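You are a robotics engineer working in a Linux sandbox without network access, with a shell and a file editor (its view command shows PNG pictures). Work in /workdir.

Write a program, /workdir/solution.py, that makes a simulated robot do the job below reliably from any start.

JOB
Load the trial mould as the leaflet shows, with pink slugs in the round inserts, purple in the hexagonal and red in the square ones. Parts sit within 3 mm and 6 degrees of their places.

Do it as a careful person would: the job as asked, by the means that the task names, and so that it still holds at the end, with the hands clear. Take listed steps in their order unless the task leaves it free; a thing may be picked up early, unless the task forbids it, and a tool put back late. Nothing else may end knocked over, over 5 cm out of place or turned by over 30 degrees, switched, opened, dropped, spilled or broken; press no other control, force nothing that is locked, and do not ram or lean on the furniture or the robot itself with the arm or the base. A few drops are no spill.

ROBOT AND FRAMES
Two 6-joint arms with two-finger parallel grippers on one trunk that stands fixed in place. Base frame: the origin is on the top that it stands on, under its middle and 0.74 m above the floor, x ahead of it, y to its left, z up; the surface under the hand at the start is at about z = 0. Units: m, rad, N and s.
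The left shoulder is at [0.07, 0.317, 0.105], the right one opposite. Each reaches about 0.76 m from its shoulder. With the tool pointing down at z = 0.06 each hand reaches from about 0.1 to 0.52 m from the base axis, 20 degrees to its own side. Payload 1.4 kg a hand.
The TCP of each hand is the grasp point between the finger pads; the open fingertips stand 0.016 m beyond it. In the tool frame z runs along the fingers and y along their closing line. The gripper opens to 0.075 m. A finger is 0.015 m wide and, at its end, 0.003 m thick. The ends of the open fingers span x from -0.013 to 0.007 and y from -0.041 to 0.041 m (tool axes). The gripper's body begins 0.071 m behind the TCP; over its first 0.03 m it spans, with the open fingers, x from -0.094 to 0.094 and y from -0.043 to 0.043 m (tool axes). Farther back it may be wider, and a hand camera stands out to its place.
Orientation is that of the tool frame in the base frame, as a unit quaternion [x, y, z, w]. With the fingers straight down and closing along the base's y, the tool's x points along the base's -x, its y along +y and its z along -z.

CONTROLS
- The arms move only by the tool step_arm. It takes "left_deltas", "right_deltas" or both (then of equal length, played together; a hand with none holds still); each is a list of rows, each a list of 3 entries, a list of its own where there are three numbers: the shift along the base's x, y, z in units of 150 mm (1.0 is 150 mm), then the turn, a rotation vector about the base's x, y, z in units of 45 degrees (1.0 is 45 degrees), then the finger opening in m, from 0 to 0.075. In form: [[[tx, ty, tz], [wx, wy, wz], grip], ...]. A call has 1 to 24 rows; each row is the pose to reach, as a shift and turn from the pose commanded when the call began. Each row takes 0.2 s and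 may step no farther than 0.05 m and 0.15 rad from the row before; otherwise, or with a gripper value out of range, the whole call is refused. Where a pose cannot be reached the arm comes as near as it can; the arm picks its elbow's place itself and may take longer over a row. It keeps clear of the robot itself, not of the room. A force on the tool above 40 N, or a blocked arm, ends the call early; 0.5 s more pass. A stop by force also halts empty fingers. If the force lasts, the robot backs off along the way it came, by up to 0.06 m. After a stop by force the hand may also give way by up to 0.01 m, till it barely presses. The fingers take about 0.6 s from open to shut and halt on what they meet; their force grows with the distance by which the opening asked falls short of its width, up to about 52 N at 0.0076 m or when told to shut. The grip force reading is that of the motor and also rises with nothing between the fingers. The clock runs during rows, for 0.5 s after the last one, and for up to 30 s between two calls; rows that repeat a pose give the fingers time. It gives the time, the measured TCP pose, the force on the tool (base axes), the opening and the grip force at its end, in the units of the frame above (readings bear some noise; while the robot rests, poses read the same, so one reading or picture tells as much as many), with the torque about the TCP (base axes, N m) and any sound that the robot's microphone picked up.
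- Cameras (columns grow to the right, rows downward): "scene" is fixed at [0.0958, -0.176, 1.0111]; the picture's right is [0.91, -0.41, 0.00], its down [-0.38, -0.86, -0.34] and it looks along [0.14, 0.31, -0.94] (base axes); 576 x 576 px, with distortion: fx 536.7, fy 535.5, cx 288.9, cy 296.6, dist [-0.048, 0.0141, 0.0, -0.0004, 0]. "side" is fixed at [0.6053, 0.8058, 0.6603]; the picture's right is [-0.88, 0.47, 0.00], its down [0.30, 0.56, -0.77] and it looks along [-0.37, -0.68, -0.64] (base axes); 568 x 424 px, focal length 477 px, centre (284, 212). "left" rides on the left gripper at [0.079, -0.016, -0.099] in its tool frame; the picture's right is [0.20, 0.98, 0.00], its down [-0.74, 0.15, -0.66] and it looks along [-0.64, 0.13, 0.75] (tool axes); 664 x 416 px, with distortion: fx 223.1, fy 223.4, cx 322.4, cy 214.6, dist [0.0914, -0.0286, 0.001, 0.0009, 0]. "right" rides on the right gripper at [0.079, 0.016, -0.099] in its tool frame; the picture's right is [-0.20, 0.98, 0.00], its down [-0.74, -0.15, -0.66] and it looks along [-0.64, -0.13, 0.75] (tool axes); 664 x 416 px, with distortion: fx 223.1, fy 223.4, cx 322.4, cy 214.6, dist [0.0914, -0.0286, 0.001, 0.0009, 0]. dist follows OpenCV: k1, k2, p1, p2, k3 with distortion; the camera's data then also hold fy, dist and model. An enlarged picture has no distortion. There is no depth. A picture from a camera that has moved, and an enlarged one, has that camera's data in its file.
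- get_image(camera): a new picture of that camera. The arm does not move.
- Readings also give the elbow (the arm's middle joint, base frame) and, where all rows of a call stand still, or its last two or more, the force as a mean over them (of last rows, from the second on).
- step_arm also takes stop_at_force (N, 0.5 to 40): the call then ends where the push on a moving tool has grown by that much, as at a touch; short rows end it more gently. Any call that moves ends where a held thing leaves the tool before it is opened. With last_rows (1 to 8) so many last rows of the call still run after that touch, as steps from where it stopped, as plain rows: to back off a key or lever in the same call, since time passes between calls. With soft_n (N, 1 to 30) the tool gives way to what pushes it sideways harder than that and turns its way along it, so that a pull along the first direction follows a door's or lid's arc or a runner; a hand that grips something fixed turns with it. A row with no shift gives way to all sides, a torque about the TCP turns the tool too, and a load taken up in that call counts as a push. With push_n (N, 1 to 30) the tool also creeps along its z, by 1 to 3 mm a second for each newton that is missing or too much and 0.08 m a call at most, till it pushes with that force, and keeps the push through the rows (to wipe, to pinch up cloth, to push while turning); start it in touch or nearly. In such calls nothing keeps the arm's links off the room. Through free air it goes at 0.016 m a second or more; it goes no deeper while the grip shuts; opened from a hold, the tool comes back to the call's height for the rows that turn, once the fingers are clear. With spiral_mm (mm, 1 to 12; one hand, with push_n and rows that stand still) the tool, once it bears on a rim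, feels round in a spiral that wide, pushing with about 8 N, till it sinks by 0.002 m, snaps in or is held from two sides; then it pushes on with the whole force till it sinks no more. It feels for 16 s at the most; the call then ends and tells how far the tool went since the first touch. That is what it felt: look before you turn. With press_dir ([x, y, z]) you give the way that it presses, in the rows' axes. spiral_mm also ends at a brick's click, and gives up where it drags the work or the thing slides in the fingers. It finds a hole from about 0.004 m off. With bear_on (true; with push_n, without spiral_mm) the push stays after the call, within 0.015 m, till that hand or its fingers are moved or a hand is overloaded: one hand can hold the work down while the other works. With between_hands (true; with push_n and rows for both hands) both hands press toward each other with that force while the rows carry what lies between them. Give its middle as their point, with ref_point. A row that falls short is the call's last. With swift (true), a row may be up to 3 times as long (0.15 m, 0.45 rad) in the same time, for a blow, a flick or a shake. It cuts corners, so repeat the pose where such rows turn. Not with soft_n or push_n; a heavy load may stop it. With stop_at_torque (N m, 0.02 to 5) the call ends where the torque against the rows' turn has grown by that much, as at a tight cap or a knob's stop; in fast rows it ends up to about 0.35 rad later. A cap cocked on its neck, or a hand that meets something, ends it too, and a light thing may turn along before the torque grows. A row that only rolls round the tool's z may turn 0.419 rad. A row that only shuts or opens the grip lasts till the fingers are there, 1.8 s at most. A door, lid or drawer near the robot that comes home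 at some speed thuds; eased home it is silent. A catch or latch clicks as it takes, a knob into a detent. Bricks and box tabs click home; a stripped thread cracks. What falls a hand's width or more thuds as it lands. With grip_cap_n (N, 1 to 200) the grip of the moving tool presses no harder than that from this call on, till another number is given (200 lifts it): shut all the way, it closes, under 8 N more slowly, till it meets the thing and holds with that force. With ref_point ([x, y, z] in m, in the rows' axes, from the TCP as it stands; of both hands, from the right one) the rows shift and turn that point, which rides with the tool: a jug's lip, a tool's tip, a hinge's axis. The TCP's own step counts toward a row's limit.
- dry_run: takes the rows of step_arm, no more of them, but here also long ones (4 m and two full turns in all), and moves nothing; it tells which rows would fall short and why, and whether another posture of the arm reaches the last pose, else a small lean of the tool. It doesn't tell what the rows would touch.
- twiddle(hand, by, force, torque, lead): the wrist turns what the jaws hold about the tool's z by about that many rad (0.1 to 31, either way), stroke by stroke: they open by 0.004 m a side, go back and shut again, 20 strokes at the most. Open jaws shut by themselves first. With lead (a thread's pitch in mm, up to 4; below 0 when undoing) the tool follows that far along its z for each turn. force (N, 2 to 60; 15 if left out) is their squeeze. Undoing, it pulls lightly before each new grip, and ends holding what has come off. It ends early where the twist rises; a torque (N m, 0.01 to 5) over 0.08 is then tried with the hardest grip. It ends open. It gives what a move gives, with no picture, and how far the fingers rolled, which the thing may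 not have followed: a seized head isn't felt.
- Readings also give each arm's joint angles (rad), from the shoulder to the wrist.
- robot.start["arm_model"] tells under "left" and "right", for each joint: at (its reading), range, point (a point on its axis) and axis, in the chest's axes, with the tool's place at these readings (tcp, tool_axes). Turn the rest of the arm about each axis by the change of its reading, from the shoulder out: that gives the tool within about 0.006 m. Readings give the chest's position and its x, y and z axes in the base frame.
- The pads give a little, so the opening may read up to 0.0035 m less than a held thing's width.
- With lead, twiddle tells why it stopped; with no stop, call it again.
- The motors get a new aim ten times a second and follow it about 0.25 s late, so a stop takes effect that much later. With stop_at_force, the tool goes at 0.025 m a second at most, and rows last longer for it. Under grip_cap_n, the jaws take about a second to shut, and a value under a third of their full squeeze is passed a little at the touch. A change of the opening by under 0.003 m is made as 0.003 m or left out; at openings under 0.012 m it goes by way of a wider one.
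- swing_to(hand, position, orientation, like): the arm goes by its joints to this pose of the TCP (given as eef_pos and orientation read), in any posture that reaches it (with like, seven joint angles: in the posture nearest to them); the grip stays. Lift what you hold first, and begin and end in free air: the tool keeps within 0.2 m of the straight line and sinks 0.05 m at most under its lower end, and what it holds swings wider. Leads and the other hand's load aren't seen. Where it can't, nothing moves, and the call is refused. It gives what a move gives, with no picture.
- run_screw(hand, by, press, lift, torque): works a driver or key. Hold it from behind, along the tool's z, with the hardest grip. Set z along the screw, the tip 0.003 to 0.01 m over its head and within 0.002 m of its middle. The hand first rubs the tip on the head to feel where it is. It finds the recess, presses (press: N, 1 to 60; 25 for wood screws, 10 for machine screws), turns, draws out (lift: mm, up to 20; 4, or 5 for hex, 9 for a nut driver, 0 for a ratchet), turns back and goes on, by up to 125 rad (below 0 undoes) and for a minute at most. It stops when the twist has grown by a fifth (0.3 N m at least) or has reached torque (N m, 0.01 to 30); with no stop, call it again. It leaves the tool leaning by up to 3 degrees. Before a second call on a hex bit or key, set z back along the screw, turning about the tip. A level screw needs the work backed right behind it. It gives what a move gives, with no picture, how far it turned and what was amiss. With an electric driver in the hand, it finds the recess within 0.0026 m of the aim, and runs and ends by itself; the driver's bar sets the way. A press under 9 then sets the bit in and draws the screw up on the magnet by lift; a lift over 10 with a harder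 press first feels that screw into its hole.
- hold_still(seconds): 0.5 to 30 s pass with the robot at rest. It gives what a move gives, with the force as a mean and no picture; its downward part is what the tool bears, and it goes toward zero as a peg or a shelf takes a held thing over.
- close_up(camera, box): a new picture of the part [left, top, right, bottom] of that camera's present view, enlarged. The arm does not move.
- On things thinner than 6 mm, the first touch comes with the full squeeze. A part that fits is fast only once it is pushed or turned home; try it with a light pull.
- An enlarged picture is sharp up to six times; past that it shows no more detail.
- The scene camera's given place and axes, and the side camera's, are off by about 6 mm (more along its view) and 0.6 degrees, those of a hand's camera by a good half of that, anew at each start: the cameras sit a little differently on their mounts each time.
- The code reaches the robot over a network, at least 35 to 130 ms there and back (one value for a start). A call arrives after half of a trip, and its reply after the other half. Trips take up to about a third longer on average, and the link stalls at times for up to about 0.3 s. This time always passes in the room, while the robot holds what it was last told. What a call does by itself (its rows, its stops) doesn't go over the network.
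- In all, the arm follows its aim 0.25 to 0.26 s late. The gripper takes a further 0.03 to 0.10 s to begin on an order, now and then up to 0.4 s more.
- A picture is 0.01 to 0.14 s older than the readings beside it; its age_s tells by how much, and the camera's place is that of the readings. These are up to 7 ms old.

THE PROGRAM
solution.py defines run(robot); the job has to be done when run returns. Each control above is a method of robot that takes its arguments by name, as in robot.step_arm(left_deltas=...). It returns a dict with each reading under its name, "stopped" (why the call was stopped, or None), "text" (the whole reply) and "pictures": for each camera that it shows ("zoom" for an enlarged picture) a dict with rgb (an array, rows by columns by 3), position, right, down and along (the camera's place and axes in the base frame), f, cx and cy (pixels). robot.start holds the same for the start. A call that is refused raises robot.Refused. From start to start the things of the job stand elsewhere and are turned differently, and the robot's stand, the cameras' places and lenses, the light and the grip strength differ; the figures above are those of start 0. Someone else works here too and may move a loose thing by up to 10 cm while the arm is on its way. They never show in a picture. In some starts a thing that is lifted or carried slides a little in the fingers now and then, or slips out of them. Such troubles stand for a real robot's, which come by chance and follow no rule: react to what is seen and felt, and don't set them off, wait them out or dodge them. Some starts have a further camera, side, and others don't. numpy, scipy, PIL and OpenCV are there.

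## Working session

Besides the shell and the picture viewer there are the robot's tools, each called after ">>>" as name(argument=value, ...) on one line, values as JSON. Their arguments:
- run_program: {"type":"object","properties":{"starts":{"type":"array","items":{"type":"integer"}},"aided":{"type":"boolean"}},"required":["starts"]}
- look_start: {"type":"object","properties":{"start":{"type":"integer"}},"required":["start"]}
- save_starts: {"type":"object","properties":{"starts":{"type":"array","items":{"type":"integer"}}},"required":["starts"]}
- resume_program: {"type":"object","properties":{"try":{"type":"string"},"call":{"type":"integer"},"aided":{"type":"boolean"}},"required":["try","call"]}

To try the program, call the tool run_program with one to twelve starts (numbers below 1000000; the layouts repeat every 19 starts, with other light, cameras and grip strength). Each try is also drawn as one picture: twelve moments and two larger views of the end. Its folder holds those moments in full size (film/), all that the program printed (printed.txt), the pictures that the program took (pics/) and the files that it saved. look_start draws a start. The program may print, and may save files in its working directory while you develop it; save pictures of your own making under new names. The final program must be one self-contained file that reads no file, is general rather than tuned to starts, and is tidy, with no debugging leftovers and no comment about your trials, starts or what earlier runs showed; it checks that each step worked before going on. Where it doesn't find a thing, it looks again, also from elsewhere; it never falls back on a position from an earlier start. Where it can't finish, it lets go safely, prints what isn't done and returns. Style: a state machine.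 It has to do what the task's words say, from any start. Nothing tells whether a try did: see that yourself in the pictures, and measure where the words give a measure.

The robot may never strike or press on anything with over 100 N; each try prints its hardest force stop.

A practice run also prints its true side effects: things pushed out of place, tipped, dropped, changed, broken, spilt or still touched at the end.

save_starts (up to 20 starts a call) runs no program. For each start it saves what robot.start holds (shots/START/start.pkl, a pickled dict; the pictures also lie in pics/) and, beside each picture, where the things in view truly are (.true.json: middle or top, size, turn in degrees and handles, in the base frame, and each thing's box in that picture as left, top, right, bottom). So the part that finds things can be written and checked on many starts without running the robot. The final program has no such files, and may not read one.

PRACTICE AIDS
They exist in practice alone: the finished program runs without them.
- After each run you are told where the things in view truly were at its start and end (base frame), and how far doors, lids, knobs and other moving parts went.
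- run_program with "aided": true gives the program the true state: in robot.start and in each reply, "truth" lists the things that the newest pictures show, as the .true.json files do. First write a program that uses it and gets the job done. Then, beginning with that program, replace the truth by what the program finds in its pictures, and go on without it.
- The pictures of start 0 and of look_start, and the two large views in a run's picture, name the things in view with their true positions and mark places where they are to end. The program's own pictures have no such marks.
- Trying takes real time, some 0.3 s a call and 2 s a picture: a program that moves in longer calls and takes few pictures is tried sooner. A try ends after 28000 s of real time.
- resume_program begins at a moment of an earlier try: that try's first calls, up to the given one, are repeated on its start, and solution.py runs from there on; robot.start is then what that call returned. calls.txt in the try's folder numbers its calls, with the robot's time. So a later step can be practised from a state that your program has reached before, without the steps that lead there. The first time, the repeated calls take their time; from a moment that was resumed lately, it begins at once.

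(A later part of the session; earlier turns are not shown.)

```bash
cd /workdir; ls; ls dev dev/src; wc -l dev/src/*
```

```text
cases
dev
pics
runs
shots
solution.py
start0
dev:
bias.py
build.py
cal2.py
cap.py
cases.py
core.py
ed.py
ev011.pkl
exp1.py
exp2.py
fing.pkl
held.py
held2.py
held3.py
held4.py
inject.py
kin.pkl
l1.py
lag.py
lag2.py
lag3.py
lag4.py
lg.py
lib0.py
mkinj.py
mont.py
nt.sh
rect.py
replay.py
seaterr.py
shim.py
show.py
sm.sh
sol_014.py
sol_015.py
src
src_015
sv.py
t1.py
t2.py
t3.py
t4.py
t5.py
tr.py
truth.py
tune.py
v0.py
viz.py
zerr.py

dev/src:
a_geom.py
c_shapes.py
d_parts.py
e_view.py
f_kin.py
g_hand.py
h_bench.py
i_plan.py
j_loader.py
  107 dev/src/a_geom.py
  129 dev/src/c_shapes.py
  128 dev/src/d_parts.py
  223 dev/src/e_view.py
  115 dev/src/f_kin.py
   89 dev/src/g_hand.py
  274 dev/src/h_bench.py
  155 dev/src/i_plan.py
  544 dev/src/j_loader.py
 1764 total
```

```bash
cd /workdir; cat dev/src/j_loader.py
```

```text
# ---------------------------------------------------------------------------- the job

class Setback(Exception):
    """A step did not work."""


class State(Enum):
    FIND_MOULD = auto()
    CALIBRATE = auto()
    SURVEY = auto()
    SEARCH = auto()
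    CHOOSE = auto()
    PICK = auto()
    CARRY = auto()
    ALIGN = auto()
    INSERT = auto()
    SET_DOWN = auto()
    CHECK = auto()
    RECOVER = auto()
    REVIEW = auto()
    GIVE_UP = auto()
    FINISH = auto()
    DONE = auto()


class Loader:
    """The state machine.  Each state is the method of its name, which returns the next state."""

    PATIENCE = 14       # setbacks in a row
    # Views of the mould for the calibration: height, swivel and tilt.
    CALIBRATION_VIEWS = [(0.15, 0, 0), (0.12, 50, 0), (0.11, 80, 20), (0.11, 0, 0), (0.12, -50, 0), (0.11, -80, 20), (0.11, 0, 10)]
    # Views of one place: how much farther out, azimuth and swivel.
    CLOSE_VIEWS = [(0, 0, 0), (0, 0, 45), (0, 0, -45), (0.1, 0, 0), (0.08, 25, 0), (0.08, -25, 0), (-0.06, 25, 0), (-0.06, -25, 0)]
    # Views of the bench: radius, azimuth and tilt.
    SURVEY_VIEWS = [(0.145, 0, 0), (0.145, -30, 0), (0.145, -60, 0), (0.3, -50, 18), (0.3, -17, 18), (0.3, 17, 18),
                    (0.3, 50, 18), (0.145, 60, 0), (0.145, 30, 0)]
    # The surveys in turn: how deep they go, and how they shift those views.
    SURVEYS = [(0, 0, 0, 0), (1, 0.03, 14, 0), (2, 0, -14, 0), (1, 0.08, -7, 5), (2, 0.04, 22, 0)]

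    def __init__(self, robot):
        self.robot = robot
        self.hand = self.bench = self.planner = None
        self.part = None        # the thing being handled
        self.grip = None        # the tool's planned pose in the part's frame
        self.hold = None        # the part's pose in the tool frame, while it is held
        self.target = None      # the part as it will be once it is seated
        self.setbacks = 0       # since a part was last seated
        self.searches = self.mishaps = self.stalls = 0      # since a part was last taken
        self.charted = self.reviewed = False

    def run(self):
        state = State.FIND_MOULD
        while state is not State.DONE:
            closing = state in (State.GIVE_UP, State.FINISH)
            try:
                state = getattr(self, state.name.lower())()
            except (Setback, self.robot.Refused) as trouble:
                print(f"{state.name}: {trouble}")
                self.setbacks += 1
                state = {State.GIVE_UP: State.FINISH, State.FINISH: State.DONE}.get(state, State.RECOVER)
            if self.setbacks > self.PATIENCE and not closing:
                state = State.GIVE_UP

    @property
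    def step(self):
        """The kinds of the first step that is not complete."""
        return next((step for step in STEPS if any(self.bench.free_seats(kind) for kind in step)), [])

    # ------------------------------------------------------------------------ moving

    @property
    def load(self):
        return None if self.hold is None else apply(self.hold, self.part.kind.shape.probes)

    def holding(self):
        return abs(self.hand.width - self.part.kind.width * MM) < 6 * MM

    def follow(self, path, pace, **options):
        stopped = self.hand.follow(path, pace, **options)
        if self.hold is not None and not self.holding():
            raise Setback(f"the {self.part.kind.name} has left the fingers")
        return stopped

    def move(self, path, pace=35 * MM, **options):
        if stopped := self.follow(path, pace, **options):
            raise Setback(f"the arm stopped: {stopped}")

    def rise(self, least=0.0):
        """Lift the hand straight up, gently at first, until it is clear of everything."""
        height = max(self.planner.lifted(self.hand.tool, self.load)[2, 3] - self.hand.tool[2, 3], least)
        if height > 5 * MM:
            self.move(raised(self.hand.tool, np.array([*(step for step in np.array([5, 12, 22]) * MM if step < height), height])), 22 * MM)

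    def travel(self, goal, opening=Hand.WIDE):
        """Go to a pose, or to above it where it is low; empty fingers take an opening on the way."""
        self.rise()
        if self.hold is None:
            self.hand.opening = opening
        self.move(self.planner.route(self.hand.tool, goal, self.load)[1:])

    def tour(self, stations):
        """Yield a view from each of some stations that the hand can safely get to."""
        for station in stations:
            roomy = not self.charted or self.planner.cost(station[None], Hand.WIDE, self.load)[0] < 2.5
            if roomy and self.planner.feasible(station, self.load):
                self.travel(station)
                yield self.hand.look()

    def stations_over(self, point):
        """Yield stations with a good view of a point."""
        for farther, aside, swivel in self.CLOSE_VIEWS:
            radius = np.clip(length(point[:2] - self.bench.foot[:2]) - 0.02 + farther, 0.15 if self.hold is None else 0.21, 0.36)
            yield self.hand.station(radius, self.hand.azimuth(point) + aside * DEG, 0.14, swivel * DEG, max(radius - 0.25, 0) * 3)

    def miss(self, goal):
        """How far the fingertips and the load are from where a tool pose would have them; height counts less."""
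        points = np.vstack([PAD] if self.hold is None else [PAD, self.load])
        error = apply(goal, points) - apply(self.hand.tool, points)
        return length(error * (1, 1, 0.3)).max()

    def approach(self, goal, tolerance):
        """Steer to a pose close over something; returns whether the hand was near it already."""
        if self.miss(goal) > 3 * tolerance:
            self.move([goal], 5 * MM, stop_at_force=25)
            return False
        for _ in range(3):
            if self.miss(goal) > tolerance:
                self.move([goal], 5 * MM)
        return True

    def lower(self, goal, force=8):
        """Go down to a pose until the hand meets something; returns the height that is left."""
        for _ in range(3):
            stopped = self.follow([goal], 3 * MM, stop_at_force=force)
            left = self.hand.tool[2, 3] - goal[2, 3]
            if stopped or left < 2 * MM:
                break
        return left

    def release(self, extra):
        self.hand.set_fingers(min(self.hand.width + extra * MM, Hand.WIDE))
        self.hold = None
        self.rise(40 * MM)

    def put_down(self):
        """Set the held part on a free spot, as upright as the arm allows."""
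        goal = self.planner.place(self.part.kind, self.hold, self.planner.restings)
        if goal is None:
            raise Setback(f"there is no place to set the {self.part.kind.name} down")
        self.travel(goal)
        self.approach(raised(goal, 14 * MM), 3 * MM)
        self.lower(raised(goal, -8 * MM), 7)
        self.part = Thing(self.part.kind, self.hand.tool @ self.hold)
        self.release(14)

    # ------------------------------------------------------------------------ looking

    def blocks(self, but=None):
        held = [] if self.hold is None else placed(self.part.kind.shape.blocks, self.hand.tool @ self.hold)
        return self.bench.blocks(but) + held

    def close_view(self, kind, where):
        if kind.large:
            return self.hand.look()
        return self.hand.zoom(apply(where, kind.shape.middle), kind.shape.height / 2 + 20 * MM)

    def sight(self, thing, views, sigma):
        """A large thing's pose in some views if it is about where it was, else None."""
        fit = locate(views, self.bench.shape_of(thing), [thing.where], sigma, self.blocks(thing))
        note("sight", thing.kind.name, fit, thing.where, 0)
        return fit if fit.quality > 0.5 and fit.seen > 0.05 else None

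    def recognise(self, view, kind, guesses, sigma, bar=0.6):
        """A thing that is near one of some guesses, or None."""
        known = self.bench.one(kind) if kind.large else None
        fit = locate([view], self.bench.shape_of(known) if known else kind.shape, guesses, sigma, self.blocks(known))
        share = view.share(kind, fit.where, self.blocks(known))
        note("recognise", kind.name, fit, None, share)
        if fit.quality < bar or fit.seen < (0.55 if kind.large else 0.45) or share < 0.3:
            return None
        echoes = self.bench.echoes(view, kind, fit.where)
        note("echoes", echoes)
        if fit.quality - echoes < 0.45:
            return None
        return replace(self.bench.settled(kind, fit.where), merit=fit.merit, sure=fit.quality > 0.74)

    def spot(self, view, kind, sigma, level, height=0.0, tilts=((0, 0),)):
        """The best match anywhere in a view for a large thing with its face at some level, or None."""
        found = []
        for lead in leads(view, kind, 3, level):
            if length(lead[:3, 3] - view.eye) < 0.5 and (not self.charted or self.bench.carries(lead[:3, 3])):
                guesses = [levelled(lead, height) @ pose(rotation=about(2, (half + yaw) * DEG) @ turn((x * DEG, y * DEG, 0)))
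                           for half in range(0, 360 // kind.shape.symmetry, 180) for yaw in (-4, 0, 4) for x, y in tilts]
                found.append(self.recognise(view, kind, guesses, sigma))
        return max(filter(None, found), key=lambda thing: thing.merit, default=None)

    def find_large(self, view, kind, depth):
        """Look for a large thing on the bench top and, at depth 2, flat or askew on top of others."""
        askew = [(x, y) for x in range(-30, 31, 10) for y in range(-16, 17, 8)]
        rests = [(0.0, [(0, 0)]), (0.065, [(0, 0)]), (0.045, askew), (0.02, askew)]
        for height, tilts in rests if depth == 2 else rests[:1]:
            sigma = spread(8, 10, 4, 3) if depth == 2 else spread(6, 1.5, 0.7, 2)
            if thing := self.spot(view, kind, sigma, height + kind.patch[2] * MM, height, tilts):
                self.bench.add(thing)
                if thing.sure:
                    break

    def find_small(self, view, kind, depth, near=None):
        """Look for parts that stand (depth 0), that may have fallen (1) or that may lean in any way (2)."""
        bench, points = self.bench, leads(view, kind, 8)
        if depth and kind.colour == "steel":
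            points += leads(view, kind, 6, contrast=True)
        points = [lead[:3, 3] for lead in points]
        if near is not None:
            points.append(np.r_[near[:2], bench.support(near)[0] + 10 * MM])
            points = sorted((point for point in points if length(point[:2] - near[:2]) < 0.14), key=lambda point: length(point - near))
        for point in points:
            if (not bench.wanted(kind) or length(point - view.eye) > 0.5 or not 0.07 < length(point - bench.foot) < 0.68
                    or bench.explains(view, point, kind.colour if depth else None)):
                continue
            level = depth if bench.carries(point) else 0
            if guesses := bench.guesses(view, kind, point, ((0,), (0, *kind.leans), ANY_LEAN)[level]):
                close = self.hand.zoom(point, kind.shape.height / 2 + 25 * MM)
                thing = self.recognise(close, kind, guesses, spread(7, 7, 9, 9) if level == 2 else spread(6, 2, 0.7, 7), (0.6, 0.64, 0.66)[level])
                if thing and (not level or bench.carries(thing.middle)):
                    bench.add(thing)

    def measure_hold(self, view):
        kind, tool = self.part.kind, self.hand.tool
        fit = track([view], kind, kind.pinched, tool @ self.hold, spread(2, 2, 3, 3), self.bench.blocks(), 0.6 if kind.large else 0.72)
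        note("hold", kind.name, fit, tool @ self.hold, 0)
        if fit.quality < 0.5:
            raise Setback(f"the {kind.name} cannot be made out in the fingers")
        self.hold = inverse(tool) @ fit.where

    def learn(self, view, rough=False):
        """Add a view of the mould to the calibration."""
        mould, calibration = self.bench.one(MOULD), self.hand.calibration
        guesses = [mould.where @ flat_pose(0, 0, 0, yaw * DEG) for yaw in ((-6, 0, 6) if rough else (0,))]
        fit = locate([view], MOULD.shape, guesses, spread(15, 6, 4, 3) if rough else spread(4, 3, 1, 1), tries=2000)
        note("learn", "mould", fit, mould.where, 0)
        if fit.quality > 0.55 and fit.seen > 0.5:
            calibration.add_sighting(self.hand.reading, view.camera, fit)
            mould.move(calibration.solve(mould.where))

    def inspect(self, view, part):
        """Whether a part is in its seat, as seen from here; None if that cannot be told."""
        kind, blocks = part.kind, self.blocks(part)
        outline = Outline(view, kind.shape, part.where, blocks)
        if outline.weights.sum() < 0.35 * outline.whole:
            return None
        close = view if kind.large else self.close_view(kind, part.where)
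        fit = locate([close], kind.shape, [part.where], spread(1.5, 1.5, 2, 2), blocks)
        share = close.share(kind, fit.where, blocks)
        note("inspect", kind.name, fit, part.where, share)
        if fit.quality > 0.62 and share > 0.25:
            return part.is_at(fit.where)
        return None if fit.quality > 0.5 and share > 0.25 else False

    # ------------------------------------------------------------------------ states

    def find_mould(self):
        """Choose the arm that has the mould before it."""
        picture = self.robot.start["pictures"]["scene"]
        hints = leads(View(picture, camera_pose(picture)), MOULD, 1)
        for side in ("left", "right") if hints and hints[0][1, 3] > 0 else ("right", "left"):
            self.hand = Hand(self.robot, side)
            self.bench = Bench(self.hand.linkage.foot)
            self.planner = Planner(self.hand, self.bench)
            self.move([raised(self.hand.tool, max(0.16 - self.hand.tool[2, 3], 0))])
            for view in self.tour(self.hand.station(radius, azimuth * DEG, 0.16)
                                  for radius, azimuth in ((0.145, 0), (0.145, 25), (0.145, -25), (0.22, 0))):
                if mould := self.spot(view, MOULD, spread(10, 8, 4, 3), MOULD.shape.height):
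                    self.bench.add(mould)
                    self.bench.level()
                    return State.CALIBRATE
        raise Setback("the mould is not to be seen")

    def calibrate(self):
        """Look at the mould and the fingers from several sides, and correct the arm's model by them."""
        hand, calibration = self.hand, self.hand.calibration
        azimuth = hand.azimuth(self.bench.one(MOULD).middle)
        for view in self.tour(hand.station(0.21, azimuth, height, swivel * DEG, tilt * DEG)
                              for height, swivel, tilt in self.CALIBRATION_VIEWS):
            fingers = locate([View(view.picture, view.camera, placed([PALM], hand.tool))],
                             Shape([finger(1, hand.width), finger(-1, hand.width)]), [hand.tool], spread(3.5, 3.5, 0.35, 0.35))
            if fingers.quality > 0.7:
                calibration.add_fingers(view.camera, fingers)
            self.learn(view, rough=len(calibration.sightings) < 3)
        if len(calibration.sightings) < 6:
            raise Setback("the views of the mould do not agree")
        return State.SURVEY

    def survey(self):
        """Look over the whole bench; each time from other places, and for more ways in which a part may lie."""
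        hand, bench = self.hand, self.bench
        depth, *shift = self.SURVEYS[self.searches // 2]
        bench.doubt()
        for view in self.tour(hand.station(radius, azimuth * DEG, 0.16, 0, tilt * DEG)
                              for radius, azimuth, tilt in np.add(self.SURVEY_VIEWS, shift)):
            if not self.charted:
                self.learn(view)
                view = hand.view(view.picture)
            for kind in KINDS[1:]:
                if kind.large and (bench.free_seats(kind) or not kind.seats):
                    self.find_large(view, kind, depth if kind in self.step else 0)
                elif not kind.large and bench.wanted(kind):
                    self.find_small(view, kind, depth if kind in self.step else 0)
            bench.chart(view)
        self.charted = True
        return State.CHOOSE

    def search(self):
        """Look closely round the place where the last part went missing."""
        kind, point = self.part.kind, self.part.middle
        for view in self.tour(self.stations_over(point)):
            if kind.large:
                self.find_large(view, kind, 2)
            else:
                self.find_small(view, kind, 2, point)
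            if not self.bench.wanted(kind):
                break
        return State.CHOOSE

    def choose(self):
        """Take the next part of the present step: one that lies on the mould, or else the farthest."""
        bench, step, mould = self.bench, self.step, self.bench.one(MOULD)
        bench.level()
        if any(map(bench.missing, step)):
            self.searches += 1
            if self.searches % 2 and self.part and self.part.kind in step and bench.missing(self.part.kind):
                return State.SEARCH
            self.searches += self.searches % 2
            return State.SURVEY if self.searches // 2 < len(self.SURVEYS) else State.GIVE_UP
        loose = [thing for thing in bench.all(*step) if not thing.host]
        if step in ([LID], []) and not self.reviewed and not any(mould.covers(lid.middle, 60 * MM) for lid in loose):
            return State.REVIEW
        if not step:
            return State.FINISH
        for self.part in sorted(loose, key=lambda thing: (not mould.covers(thing.middle), -length(thing.middle - bench.foot))):
            if self.plan_grip():
                return State.PICK
        bench.forget(*loose)
        raise Setback("the fingers cannot get at any of the parts")

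    def plan_grip(self):
        """Plan a grip that seats the part, or else one that sets it down in a better way."""
        for placings in (self.planner.seatings, self.planner.restings):
            if plan := self.planner.grip(self.part, placings):
                twin, self.grip = plan
                self.part.move(self.part.where @ twin)
                note("plan", placings.__name__, np.degrees(np.arccos(-self.grip[2, 2])), np.degrees(np.arccos(-(self.part.where @ self.grip)[2, 2])))
                return True
        return False

    def pick(self):
        """Steer the open fingers round the part by sight, close them and lift."""
        part, kind, hand = self.part, self.part.kind, self.hand
        self.travel(part.where @ self.grip, open_for(kind, 14))
        for attempt in range(6):
            view = self.close_view(kind, part.where)
            sure = 1.0 if (part.fallen or kind in INSERTS) and not attempt else 0.6 if kind.large else 0.72
            fit = track([view], kind, kind.shape, part.where, spread(4, 3, 1, 4), self.blocks(part), sure)
            share = view.share(kind, fit.where, self.blocks(part))
            note("pick", kind.name, fit, part.where, share)
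            if fit.quality < 0.55 or share < (0.5 if kind in SLUGS else 0.2):
                raise Setback(f"the {kind.name} is not where it was")
            if (found := self.bench.settled(kind, fit.where)).host:
                self.bench.forget(part)
                self.bench.add(found)
                return State.CHOOSE
            change = step_between(part.where, fit.where, kind.shape.middle)
            part.move(fit.where)
            if length(change[:3]) > 15 * MM or length(change[3:]) > 10 * DEG:
                if not self.plan_grip():
                    raise Setback(f"the fingers cannot get at the {kind.name}")
                self.travel(part.where @ self.grip, hand.opening)
                continue
            tool = part.where @ self.grip
            rise = apply(part.where, kind.shape.points)[:, 2].max() + 15 * MM - apply(tool, PAD)[2]
            if self.approach(raised(tool, rise), 1.2 * MM):
                break
        else:
            raise Setback(f"the hand does not come to rest over the {kind.name}")
        if self.lower(tool) > 3 * MM and self.lower(tool, 11) > 3 * MM:
            raise Setback(f"the fingers met something above the {kind.name}")
        hand.set_fingers(0.0, grip_cap_n=kind.squeeze)
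        note("grip", kind.name, hand.width)
        if not self.holding():
            raise Setback(f"the fingers missed the {kind.name}")
        self.hold = inverse(hand.tool) @ part.where
        self.searches = self.mishaps = self.stalls = 0
        self.bench.forget(part)
        self.rise()
        return State.CARRY

    def carry(self):
        """Measure the part in the fingers and take it over a free seat."""
        kind, bench = self.part.kind, self.bench
        if self.mishaps > 2 or kind is LID and not self.reviewed:
            return State.SET_DOWN
        self.measure_hold(self.close_view(kind, self.hand.tool @ self.hold))
        goal = self.planner.place(kind, self.hold, self.planner.seatings) if bench.free_seats(kind) else None
        if goal is None:
            return State.SET_DOWN
        targets = [replace(part, local=part.local @ twin) for part in bench.vacancies(kind) for twin in kind.twins]
        self.target = min(targets, key=lambda target: np.linalg.norm(target.where - goal @ self.hold))
        self.travel(goal)
        return State.ALIGN

    def goals(self):
        """The tool's poses with the part seated and where it is let go; after a stall, a little off in a new direction."""
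        kind, aside = self.part.kind, min(self.stalls, 1) * MM * about(2, 2.4 * self.stalls)[0]
        seated = shifted(self.target.where @ inverse(self.hold), aside)
        return seated, letting_go(kind, seated, self.bench.seat_pose(kind, self.target.seat))

    def align(self):
        """Steer the part over its seat, with both in the same picture."""
        kind, hand, host = self.part.kind, self.hand, self.target.host
        for _ in range(8):
            views = [hand.look()]
            if not kind.large:
                views.append(hand.zoom(apply(hand.tool @ self.hold, kind.shape.middle) - kind.shape.middle, 45 * MM))
            self.measure_hold(views[-1])
            self.bench.level()
            fit = self.sight(host, views, spread(3, 0.7, 0.1, 1.5) if kind.large else spread(3, 1.5, 0.4, 1.5))
            if fit is None:
                raise Setback(f"the {host.kind.name} is not where it was")
            host.move(fit.where)
            seated, low = self.goals()
            if np.isinf(self.planner.cost(raised(low[None], 3 * MM), hand.width)[0]):
                raise Setback(f"the {kind.name} has slid in the fingers")
            hover = raised(seated, (kind.entry + 5) * MM)
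            note("miss", self.miss(hover) / MM)
            if self.approach(hover, (1.2 if kind.large else 0.8) * MM):
                return State.INSERT
        raise Setback(f"the {kind.name} does not come to rest over its seat")

    def insert(self):
        """Lower the part by touch, and let go once it is well in; where it catches, ease off, correct and try again."""
        kind, (seated, low) = self.part.kind, self.goals()
        goal = raised(low, -1 * MM)
        for _ in range(5):
            left = self.lower(goal)
            note("left", left / MM, self.miss(raised(goal, left)) / MM, (goal[2, 3] - seated[2, 3]) / MM)
            if self.hand.tool[2, 3] - seated[2, 3] < (kind.entry - 6) * MM:
                break
            self.move([raised(goal, left + 2 * MM)], 5 * MM)
        else:
            self.stalls += 1
            self.move([raised(seated, (kind.entry + 5) * MM)], 5 * MM)
            if self.stalls % 3 == 0:
                raise Setback(f"the {kind.name} does not go in")
            return State.ALIGN
        if left > 3 * MM and not kind.give:
            left = self.lower(raised(self.hand.tool, -left), 14)
            note("left2", left / MM)
        self.part = replace(self.target, local=kind.seats[self.target.seat])
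        self.release(9)
        return State.CHECK

    def set_down(self):
        """Put a part on the bench that cannot be seated the way it is held."""
        self.setbacks += 1
        self.put_down()
        return State.CHECK

    def check(self):
        """See where the part has come to rest."""
        part, kind = self.part, self.part.kind
        fit = track([self.close_view(kind, part.where)], kind, kind.shape, part.where, spread(2, 2, 3, 3), self.blocks(),
                    1.0 if not part.host else 0.6 if kind.large else 0.72)
        note("check", kind.name, fit, part.where, 0)
        found = replace(self.bench.settled(kind, fit.where), merit=fit.merit)
        if fit.quality > (0.55 if found.host else 0.65):
            self.bench.add(found)
            if found.host:
                self.setbacks, self.reviewed = 0, False
                return State.CHOOSE
        if part.host:
            raise Setback(f"the {kind.name} is not in its place")
        return State.CHOOSE

    def recover(self):
        """Back off upward, with the fingers open unless they hold their part."""
        if not self.charted:
            return State.FIND_MOULD
        self.mishaps, self.reviewed = self.mishaps + 1, False
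        self.bench.forget(*(thing for thing in self.bench.things if thing is self.part and not thing.host))
        if self.hand.opening == 0 and (self.hold is None or not self.holding()):
            self.part, self.hold = Thing(self.part.kind, pose(self.hand.tool[:3, 3])), None
            self.hand.set_fingers(open_for(self.part.kind, 14))
        self.rise(0.14 - self.hand.tool[2, 3])
        if self.step == [LID]:      # the lid may hide the mould
            return State.CHOOSE if self.hold is None else State.CARRY
        return State.REVIEW

    def review(self):
        """Find the mould again, and see which of the seats so far hold their parts."""
        bench, mould = self.bench, self.bench.one(MOULD)
        votes, looks = {part: [] for part in bench.exposed() + bench.vacancies(*self.step)}, 0
        for view in self.tour(self.stations_over(mould.middle)):
            fit = self.sight(mould, [view], spread(3, 1.5, 0.7, 1.5))
            level = max(thing.level for thing in bench.all(MOULD, LID) if thing is mould or thing.host)
            found = fit if fit and fit.seen > 0.3 else self.spot(view, MOULD, spread(8, 1.5, 0.7, 2), level)
            if not found or abs(found.where[2, 3]) > 6 * MM:
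                continue
            mould.move(found.where)
            for part, opinions in votes.items():
                if True not in opinions:
                    opinions.append(self.inspect(view, part))
            looks += 1
            if looks == 3 or all(True in opinions or opinions.count(False) > 1 for opinions in votes.values()):
                break
        if not looks:
            raise Setback("the mould is not to be seen")
        for part, opinions in votes.items():
            if True in opinions and part not in bench.things:
                bench.add(part)
            elif True not in opinions and opinions.count(False) > 1:
                bench.forget(part)
        self.reviewed = True
        return State.CHOOSE if self.hold is None else State.CARRY

    def give_up(self):
        """Set down whatever is still held."""
        if self.hold is not None and self.holding():
            self.put_down()
        self.hold = None
        return State.FINISH

    def finish(self):
        """Say what is left undone, and take the hand away from the mould."""
        for kind in (kind for step in STEPS for kind in step):
            if empty := len(self.bench.free_seats(kind)):
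                print(f"Not done: {empty} x {kind.name}")
        if mould := self.bench.one(MOULD):
            azimuth = self.hand.azimuth(mould.middle)
            self.travel(self.hand.station(0.17, azimuth - np.copysign(65 * DEG, azimuth), 0.17))
        return State.DONE


def run(robot):
    Loader(robot).run()
```

```bash
cd /workdir; cat dev/src/h_bench.py dev/src/i_plan.py
```

```text
# ---------------------------------------------------------------------------- what is on the bench

ANY_LEAN = range(0, 181, 30)
CELL = 4 * MM
GRID = np.dstack([*np.meshgrid(np.arange(-0.2, 0.85, CELL), np.arange(-0.95, 0.95, CELL), indexing="ij"), np.zeros((263, 475))])


@dataclass(eq=False)
class Thing:
    """A thing that has been found; a seated one is placed relative to its host."""
    kind: Kind
    local: np.ndarray
    host: "Thing" = None
    seat: int = None
    merit: float = 0.0      # of the fit that found it
    sure: bool = True       # whether that fit leaves no doubt

    @property
    def where(self):
        return self.host.where @ self.local if self.host else self.local

    @property
    def middle(self):
        return apply(self.where, self.kind.shape.middle)

    @property
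    def fallen(self):
        return lean_of(self.where) > 10 * DEG

    @property
    def level(self):
        """The height of a large thing's face."""
        return (self.local[2, 3] if self.host else 0.0) + self.kind.patch[2] * MM

    def is_at(self, where):
        """Whether a pose agrees with its own, as closely as a seated part should."""
        error, axis = apply(where, self.kind.shape.middle) - self.middle, where[:3, 2] @ self.where[:3, 2]
        return length(error[:2]) < 4 * MM and abs(error[2]) < 2.6 * MM and (abs(axis) if self.kind.reversible else axis) > np.cos(5 * DEG)

    def move(self, where):
        if self.host:
            self.host.move(where @ inverse(self.local))
        else:
            self.local = where

    def distance(self, points):
        """How far points lie beside it, as seen from above."""
        sides = hull(apply(self.where, self.kind.shape.points)[:, :2])
        return (points[..., :2] @ sides[:, :2].T + sides[:, 2]).max(-1)

    def covers(self, points, margin=0.0):
        return self.distance(points) < margin


def patch_kernel(kind, yaw):
    """A filter that answers to a patch of the kind's size with nothing of that colour around it."""
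    half, rim = np.array(kind.patch[:2]) * MM, 16 * MM
    span = np.arange(-int((length(half) + rim) / CELL) - 1, int((length(half) + rim) / CELL) + 2) * CELL
    local = np.dstack(np.meshgrid(span, span, indexing="ij")) @ about(2, yaw)[:2, :2]
    beyond = (np.abs(local) - half).max(-1) if kind.large else length(local) - half[0]
    inner, ring = beyond < 0, (beyond > CELL) & (beyond < CELL + rim)
    return (inner / inner.sum() - ring / ring.sum()).astype(np.float32)


def leads(view, kind, count, level=None, contrast=False):
    """Level poses at which a view shows something of a kind's size and colour.

    With contrast, only what is lighter or darker than its surroundings counts."""
    points = GRID + (level or kind.patch[2] * MM) * UP
    share, seen = view.from_above(kind.colour, points)
    if contrast:
        value = view.sample(view.rgb.max(2), view.project(points))
        share = share * (cv2.absdiff(value, cv2.medianBlur(value, 19)) > 12)
    share = np.where(seen, share, 0.4).astype(np.float32)
    yaws = np.arange(0, 180, 6) * DEG if kind.large else [0.0]
    answers = np.array([cv2.filter2D(share, -1, patch_kernel(kind, yaw)) for yaw in yaws])
    best, result = answers.max(0) * (seen | kind.large), []
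    while len(result) < count and best.max() > 0.3:
        i, j = np.unravel_index(best.argmax(), best.shape)
        result.append(flat_pose(*points[i, j], yaws[answers[:, i, j].argmax()]))
        best[length(points - points[i, j]) < (kind.patch[0] + 16) * MM] = 0
    return result


def attitudes(kind, leans):
    """Rotations that lean a small part's axis by each of some angles, in all directions and with all spins."""
    return np.array([about(2, heading * DEG) @ about(1, lean * DEG) @ about(2, spin * DEG)
                     for lean in leans if lean <= 90 or not kind.reversible
                     for heading in np.arange(0, 360, 20 / max(np.sin(lean * DEG), 0.05))
                     for spin in np.arange(0, 360 / kind.shape.symmetry, 30 if lean % 180 else 15)])


def track(views, kind, shape, where, sigma, blocks, sure=0.72):
    """A thing's fit near its last pose or, if that is not sure, after it has slid or tipped."""
    fit = locate(views, shape, [where], sigma, blocks)
    if fit.quality > sure:
        return fit
    if kind.large:
        rotations = np.array([where[:3, :3] @ turn((x * DEG, y * DEG, 0)) for x in range(-21, 22, 7) for y in (-5, 0, 5)])
    else:
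        rotations = attitudes(kind, ANY_LEAN)
    guesses = pose(apply(where, kind.shape.middle), rotations) @ pose(-kind.shape.middle)
    other = locate(views, shape, guesses, spread(6, 6, *((2.5, 3) if kind.large else (9, 9))), blocks)
    other.where = max(other.where @ kind.twins, key=lambda twin: np.trace(twin[:3, :3].T @ where[:3, :3]))
    return other if other.merit > 1.1 * fit.merit else fit


def signed_distance(area):
    """Distance of each cell from an area, negative inside it; specks do not count."""
    area = cv2.morphologyEx(area.astype(np.uint8), cv2.MORPH_OPEN, np.ones((6, 6), np.uint8))
    return (cv2.distanceTransform(1 - area, cv2.DIST_L2, 5) - cv2.distanceTransform(area, cv2.DIST_L2, 5)) * CELL


class Bench:
    """The things found so far, and a map of the rest: bare top, the sloping leaflet and anything else."""

    def __init__(self, foot):
        self.foot, self.things = foot, []
        self.bare, self.paper = length(GRID - foot) < 0.125, np.zeros(GRID.shape[:2], bool)
        self.distances = np.ones((*GRID.shape[:2], 2), np.float32)

    def all(self, *kinds):
        return [thing for thing in self.things if thing.kind in kinds]

    def one(self, kind):
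        return next(iter(self.all(kind)), None)

    def missing(self, kind):
        return max(max(len(kind.seats), 1) - len(self.all(kind)), 0)

    def wanted(self, kind):
        """Whether any of a kind is missing or in doubt."""
        return self.missing(kind) or not all(thing.sure for thing in self.all(kind))

    def free_seats(self, kind):
        taken = [thing.seat for thing in self.all(kind)]
        return [seat for seat in range(len(kind.seats)) if seat not in taken]

    def level(self):
        """Take the mould to lie flat on the bench top again."""
        self.one(MOULD).move(levelled(self.one(MOULD).where, 0))

    def seat_pose(self, kind, seat):
        return self.one(kind.host).where @ kind.seats[seat]

    def vacancies(self, *kinds):
        """The parts that are yet to be seated, as if they were."""
        return [Thing(kind, kind.seats[seat], host, seat)
                for kind in kinds for host in self.all(kind.host) for seat in self.free_seats(kind)]

    def settled(self, kind, where):
        """A part at a pose: seated if it is home in a free seat, else loose."""
        return next((part for part in self.vacancies(kind) if part.is_at(where)), Thing(kind, where))

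    def exposed(self):
        """The seated parts that the lid does not cover."""
        return [thing for thing in self.things if thing.host and (self.free_seats(LID) or thing.kind in (LID, DIAL))]

    def shape_of(self, thing):
        """A thing's shape with all that is seated on it."""
        return thing.kind.shape.joined([(self.shape_of(part), part.local) for part in self.things if part.host is thing])

    def blocks(self, but=None):
        """What hides the view, apart from one thing and what is seated on it."""
        return [block for thing in self.things if but is None or but not in (thing, thing.host)
                if thing.sure or thing.kind.large for block in placed(thing.kind.shape.blocks, thing.where)]

    def top(self):
        """The height above which the way is free."""
        return max([0.07] + [apply(thing.where, thing.kind.shape.points)[:, 2].max() for thing in self.things]) + 18 * MM

    def support(self, point):
        """The height at which a part would rest at a point, and the kind of thing that would carry it."""
        under = [(thing.level, thing.kind) for thing in self.things if thing.kind.large and thing.covers(point)]
        return max(under, key=lambda pair: pair[0], default=(0.0, None))

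    def explains(self, view, point, colour=None):
        """Whether the line of sight through a point meets a known small thing, of any colour or of one."""
        sight = unit(point - view.eye)
        return any(length(np.cross(thing.middle - view.eye, sight)) < thing.kind.shape.radius + 8 * MM
                   for thing in self.things if thing.sure and not thing.kind.large and colour in (None, thing.kind.colour))

    def echoes(self, view, kind, where):
        """The share of a thing's outline in a view that the known large things already account for."""
        outline, share = Outline(view, kind.shape, where, self.blocks(self.one(kind) if kind.large else None)), 0.0
        for thing in self.all(*KINDS[:KINDS.index(kind)]):
            if thing.kind.large and thing.covers(where[:3, 3], 50 * MM):
                fit = locate([view], self.shape_of(thing), [thing.where], spread(3, 1.5, 0.5, 1), self.blocks(thing))
                share += outline.overlap(Outline(view, self.shape_of(thing), fit.where, self.blocks(thing)))
        return share

    def carries(self, point):
        """Whether the bench top or a known thing lies under a point, as far as the map tells."""
        return self.room_from_others(point * (1, 1, 0)) > -25 * MM

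    def add(self, thing):
        """Enter a thing in place of those that have its room or its role, unless they are more surely recognised."""
        def clashes(other):
            if thing.kind.large and other.kind.large:
                return abs(other.middle[2] - thing.middle[2]) < 15 * MM and other.covers(thing.middle)
            return thing.kind.large == other.kind.large and length(other.middle - thing.middle) < 10 * MM

        def rank(other):
            return other.host is not None, -KINDS.index(other.kind) if other.kind.large else other.sure, other.merit

        rivals = [other for other in self.things if clashes(other)]
        if not self.missing(thing.kind) and thing.kind not in (other.kind for other in rivals):
            rivals.append(min(self.all(thing.kind), key=rank))
        if all(rank(thing) > rank(other) for other in rivals):
            self.forget(*rivals)
            self.things.append(thing)
            self.bare |= thing.covers(GRID, 12 * MM)

    def forget(self, *things):
        self.things = [thing for thing in self.things if thing not in things and thing.host not in things]

    def doubt(self):
        """Let any new sighting count for more than what is known of the loose things."""
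        for thing in self.things:
            if not thing.host and thing.kind is not MOULD:
                thing.merit, thing.sure = 0.0, False

    def chart(self, view):
        """Add what a view shows of the bench top to the map."""
        green, seen = view.from_above("green", GRID)
        white, _ = view.from_above("steel", GRID)
        self.bare |= seen & (green > 0.5) & (length(GRID - view.eye) < 0.7)
        self.paper |= cv2.blur(white * seen, (7, 7)) > 0.4
        self.distances = np.dstack([signed_distance(~self.bare), signed_distance(~self.bare & ~self.paper)])

    def room_from_things(self, points):
        """Distance of points from the bench top and from the known things."""
        room = points[..., 2].copy()
        for thing in self.things:
            near = length(points - thing.middle) < thing.kind.shape.radius + 50 * MM
            nearby = points[near]
            for planes in placed(thing.kind.shape.blocks, thing.where):
                room[near] = np.minimum(room[near], (nearby @ planes[:, :3].T + planes[:, 3]).max(-1))
        return room

    def room_from_others(self, points):
        """Distance of points from all else, which is taken to be tall; paper is taken to lean back."""
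        cells = np.clip(((points[..., :2] - GRID[0, 0, :2]) / CELL).round().astype(int), 0, np.array(GRID.shape[:2]) - 1)
        anything, upright = np.moveaxis(self.distances[cells[..., 0], cells[..., 1]], -1, 0)
        return np.minimum(anything + 0.5 * points[..., 2], upright)

    def room_around(self, points):
        """Distance of points from everything, as seen from above."""
        return np.min([self.room_from_others(points * (1, 1, 0)), *(thing.distance(points) for thing in self.things)], 0)

    def free_spots(self, count):
        """Places on the bench top, in easy reach, with the most room around them."""
        points = GRID[::3, ::3].reshape(-1, 3)
        points = points[(length(points - self.foot) > 0.17) & (length(points - self.foot) < 0.33) & (points[:, 0] > 0.12)]
        worth, spots = np.minimum(self.room_around(points), 0.12) - 0.1 * np.abs(length(points - self.foot) - 0.23), []
        while len(spots) < count and (not spots or worth.max() > 35 * MM):
            spots.append(points[worth.argmax()])
            worth[length(points - spots[-1]) < 60 * MM] = 0
        return np.array(spots)

    def guesses(self, view, kind, lead, leans):
        """Poses in which a small part may rest, at one of some leans, on the line of sight through a point."""
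        pixel, shape, result = view.project(lead), kind.shape, []
        for level in sorted({0.0, *(thing.level for thing in self.things if thing.kind.large)}):
            for rotation in attitudes(kind, leans):
                sunk = kind.sunk * MM * (rotation[2, 2] > 0.99)
                height = level - sunk - ((shape.points - shape.middle) @ rotation[2]).min()
                point = view.on_plane(pixel, kind.patch[2] * MM if len(leans) == 1 else height + sunk / 2)[0]
                face, under = self.support(point)
                if abs(face - level) < MM and (under is RACK or not sunk):
                    result.append(pose((*point[:2], height), rotation) @ pose(-shape.middle))
        return result


# ---------------------------------------------------------------------------- planning

TILTS = np.arange(-180, 180, 5) * DEG


def grips(kind, fallen):
    """Tool poses in a part's frame with the pads on either side of its axis; a lying hexagon offers only its corners."""
    holds = (kind.hold, *kind.other_holds) if fallen else (kind.hold,)
    spins = (90, 120) if fallen and kind.shape.symmetry == 6 else (90,)
    return np.vstack([aim((0, 0, hold * MM), spin * DEG, TILTS) for hold in holds for spin in spins]) @ pose(-(TIP if fallen else PAD))


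def open_for(kind, extra):
    return min((kind.width + extra) * MM, Hand.WIDE)


def alike(tools, tool):
    """Which tool poses hardly differ from one."""
    return (length(tools[..., :3, 3] - tool[:3, 3]) < 20 * MM) & (length(tools[..., :3, :3] - tool[:3, :3]).max(-1) < 0.08)


def letting_go(kind, tools, seat):
    """Tool poses with a part in a seat, raised so far that the fingertips stay off the seat's rim."""
    lowest = apply(tools, FINGERTIPS)[..., 2].min(-1) - seat[2, 3]
    return raised(tools, 0 if kind.large else np.clip((kind.entry + 3) * MM - lowest, 0, (kind.entry - 7) * MM))


class Planner:
    """Chooses grips, places and routes that suit the arm's joints and keep the hand off everything."""

    def __init__(self, hand, bench):
        self.hand, self.bench = hand, bench

    def body(self, opening, load):
        """Points of the hand and of its load in the tool frame, and the room that each should have."""
        points = hand_points(opening, self.hand.calibration.mount()[:3, 3])
        if load is not None:
            points = np.vstack([points, load])
        return points, np.minimum(3.5 * MM + 0.15 * length(points[:, ::2] - (0, 16 * MM)), 18 * MM)

    def lifted(self, tools, load=None):
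        """Tool poses raised until the hand and its load pass over everything on the bench."""
        lowest = apply(tools, self.body(Hand.WIDE, load)[0])[..., 2].min(-1)
        return raised(tools, np.maximum(self.bench.top() - lowest, 0))

    def room_from_arm(self, points, angles):
        """Distance of points from the arm's own pedestal and upper arm."""
        (shoulder, elbow, *_), _ = self.hand.linkage.joints(angles)
        foot, rooms = np.broadcast_to(self.hand.linkage.foot, shoulder.shape), []
        for start, end, radius in ((foot, foot + 0.1 * UP, 0.06), (shoulder, elbow, 0.03)):
            offset, axis = points - start[:, None], (end - start)[:, None]
            share = np.clip((offset * axis).sum(-1) / (axis * axis).sum(-1), 0, 1)
            rooms.append(length(offset - share[..., None] * axis) - radius)
        return np.minimum(*rooms)

    def strain(self, tools):
        """How near tool poses bring the joints to their ends; infinite beyond them."""
        angles = self.hand.calibration.angles_for(tools)
        play = np.minimum(angles - Linkage.LOW, Linkage.HIGH - angles)
        cost = 0.6 * (np.clip(1 - play / 0.3, 0, 1) ** 2).sum(-1) + angles[..., 4:] ** 2 @ (0.3, 0.05)
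        return np.where(play.min(-1) > -1e-4, cost, np.inf)

    def cost(self, tools, opening, load=None):
        """How awkward and how tight tool poses are; infinite where they cannot be taken."""
        cost = self.strain(tools)
        cost[tools[..., 2, 2] > -0.3] = np.inf
        valid = np.isfinite(cost)
        if valid.any():
            body, wanted = self.body(opening, load)
            points = apply(tools[valid], body)
            known = (self.bench.room_from_things(points) / wanted).min(-1)
            vague = (np.minimum(self.bench.room_from_others(points),
                                self.room_from_arm(points, self.hand.calibration.angles_for(tools[valid]))) / wanted).min(-1)
            cost[valid] += np.where(known > 0.15, 3 * np.clip(1 - known, 0, 1) ** 2, np.inf) + np.maximum(1 - vague, 0) ** 2
        return cost

    def route(self, start, goal, load=None):
        """Tool poses from above one pose to above another, straight in the joints or by way of open ground."""
        linkage, ends = self.hand.linkage, self.lifted(np.array([start, goal]), load)
        hubs = [self.hand.station(0.22, self.hand.azimuth(end[:3, 3]), 0.15) for end in ends]
        options = []
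        for via in ([], hubs[:1], hubs[1:], hubs):
            angles = linkage.solve(np.array([ends[0], *via, ends[1]]))
            legs = [np.linspace(first, last, int(np.abs(last - first).max() / 0.08) + 2)[1:]
                    for first, last in zip(angles, angles[1:])]
            path = self.lifted(linkage.forward(np.vstack([angles[:1], *legs])), load)
            cost = np.minimum(self.cost(path, self.hand.opening, load), 50)
            options.append((cost[1:].max() + 0.3 * len(via), path))
        return list(min(options, key=lambda option: option[0])[1])

    def feasible(self, tool, load=None):
        return self.hand.can_follow([*self.route(self.hand.tool, tool, load), tool])

    def visit_cost(self, tools, opening, parts):
        """The cost of tool poses at some poses of a part, and of lifting that part from there."""
        cost = self.cost(tools, opening)
        valid = np.isfinite(cost)
        climb = np.broadcast_to(np.maximum(self.bench.top() - parts[..., 2, 3], 0), cost.shape)
        cost[valid] += 0.5 * np.minimum(self.strain(raised(tools[valid], climb[valid])), 6)
        return cost

    def seatings(self, kind, options):
        """For each grip, the tool poses at which a part is let go in a free seat, and their costs."""
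        seats = np.array([self.bench.seat_pose(kind, seat) for seat in self.bench.free_seats(kind)])
        targets = (seats[:, None] @ kind.twins).reshape(-1, 4, 4)
        goals = letting_go(kind, targets @ options[:, None], seats[0])
        return goals, self.visit_cost(goals, open_for(kind, 8), targets)

    def restings(self, kind, options):
        """For each grip, tool poses at which a part is set down on the bench, and their costs; upright is best."""
        tools = np.vstack([aim(spot, self.hand.azimuth(spot) + swivel * DEG, np.arange(-40, 51, 5) * DEG)
                           for spot in self.bench.free_spots(4) for swivel in (-90, -45, 0, 45, 90)])
        parts = tools @ inverse(options)[:, None]
        climb = 2 * MM - apply(parts, kind.shape.probes)[..., 2].min(-1)
        goals, parts, lean = raised(tools, climb), raised(parts, climb), np.arccos(np.clip(parts[..., 2, 2], -1, 1))
        ends = [(np.pi / 2, 4)] if kind.sunk else [(0, 0), (np.pi / 2, 4), (np.pi, 0 if kind.reversible else 8)]
        cost = np.min([price + 8 * (lean - rest) ** 2 for rest, price in ends], 0)
        hopeful = cost < cost.min() + 6
        room = self.bench.room_around(apply(parts[hopeful], kind.shape.probes)).min(-1)
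        cost[hopeful] += self.visit_cost(goals[hopeful], open_for(kind, 14), parts[hopeful]) + 10 * np.maximum(1 - room / 0.02, 0) ** 2
        return goals, np.where(hopeful, cost, np.inf)

    def grip(self, thing, placings):
        """The best twin of a thing and grip on it that also serve for one of some placings, or None."""
        kind, options = thing.kind, grips(thing.kind, thing.fallen)
        tools = thing.where @ kind.twins @ options[:, None]
        cost = self.visit_cost(tools, open_for(kind, 14), thing.where)
        usable = np.isfinite(cost).any(1)
        if not usable.any():
            return None
        options, tools = options[usable], tools[usable]
        tilts = np.arctan2(options[:, 1, 2], -options[:, 2, 2])
        cost = cost[usable] + 0.5 * np.minimum((tilts[:, None] - 10 * DEG) ** 2, 1)
        goals, prices = placings(kind, options)
        for _ in range(16):
            total = cost + prices.min(1, keepdims=True)
            option, twin = np.unravel_index(total.argmin(), total.shape)
            if np.isinf(total[option, twin]):
                break
            tool, goal = tools[option, twin], goals[option, prices[option].argmin()]
            if not self.feasible(tool):
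                cost[alike(tools, tool)] = np.inf
            elif not self.feasible(goal):
                prices[alike(goals, goal)] = np.inf
            else:
                return kind.twins[twin], options[option]
        return None

    def place(self, kind, hold, placings):
        """The best of some placings for a held part, as a tool pose, or None."""
        (goals,), (cost,) = placings(kind, inverse(hold)[None])
        load = apply(hold, kind.shape.probes)
        return next((goals[k] for k in cost.argsort()[:12] if np.isfinite(cost[k]) and self.feasible(goals[k], load)), None)
```

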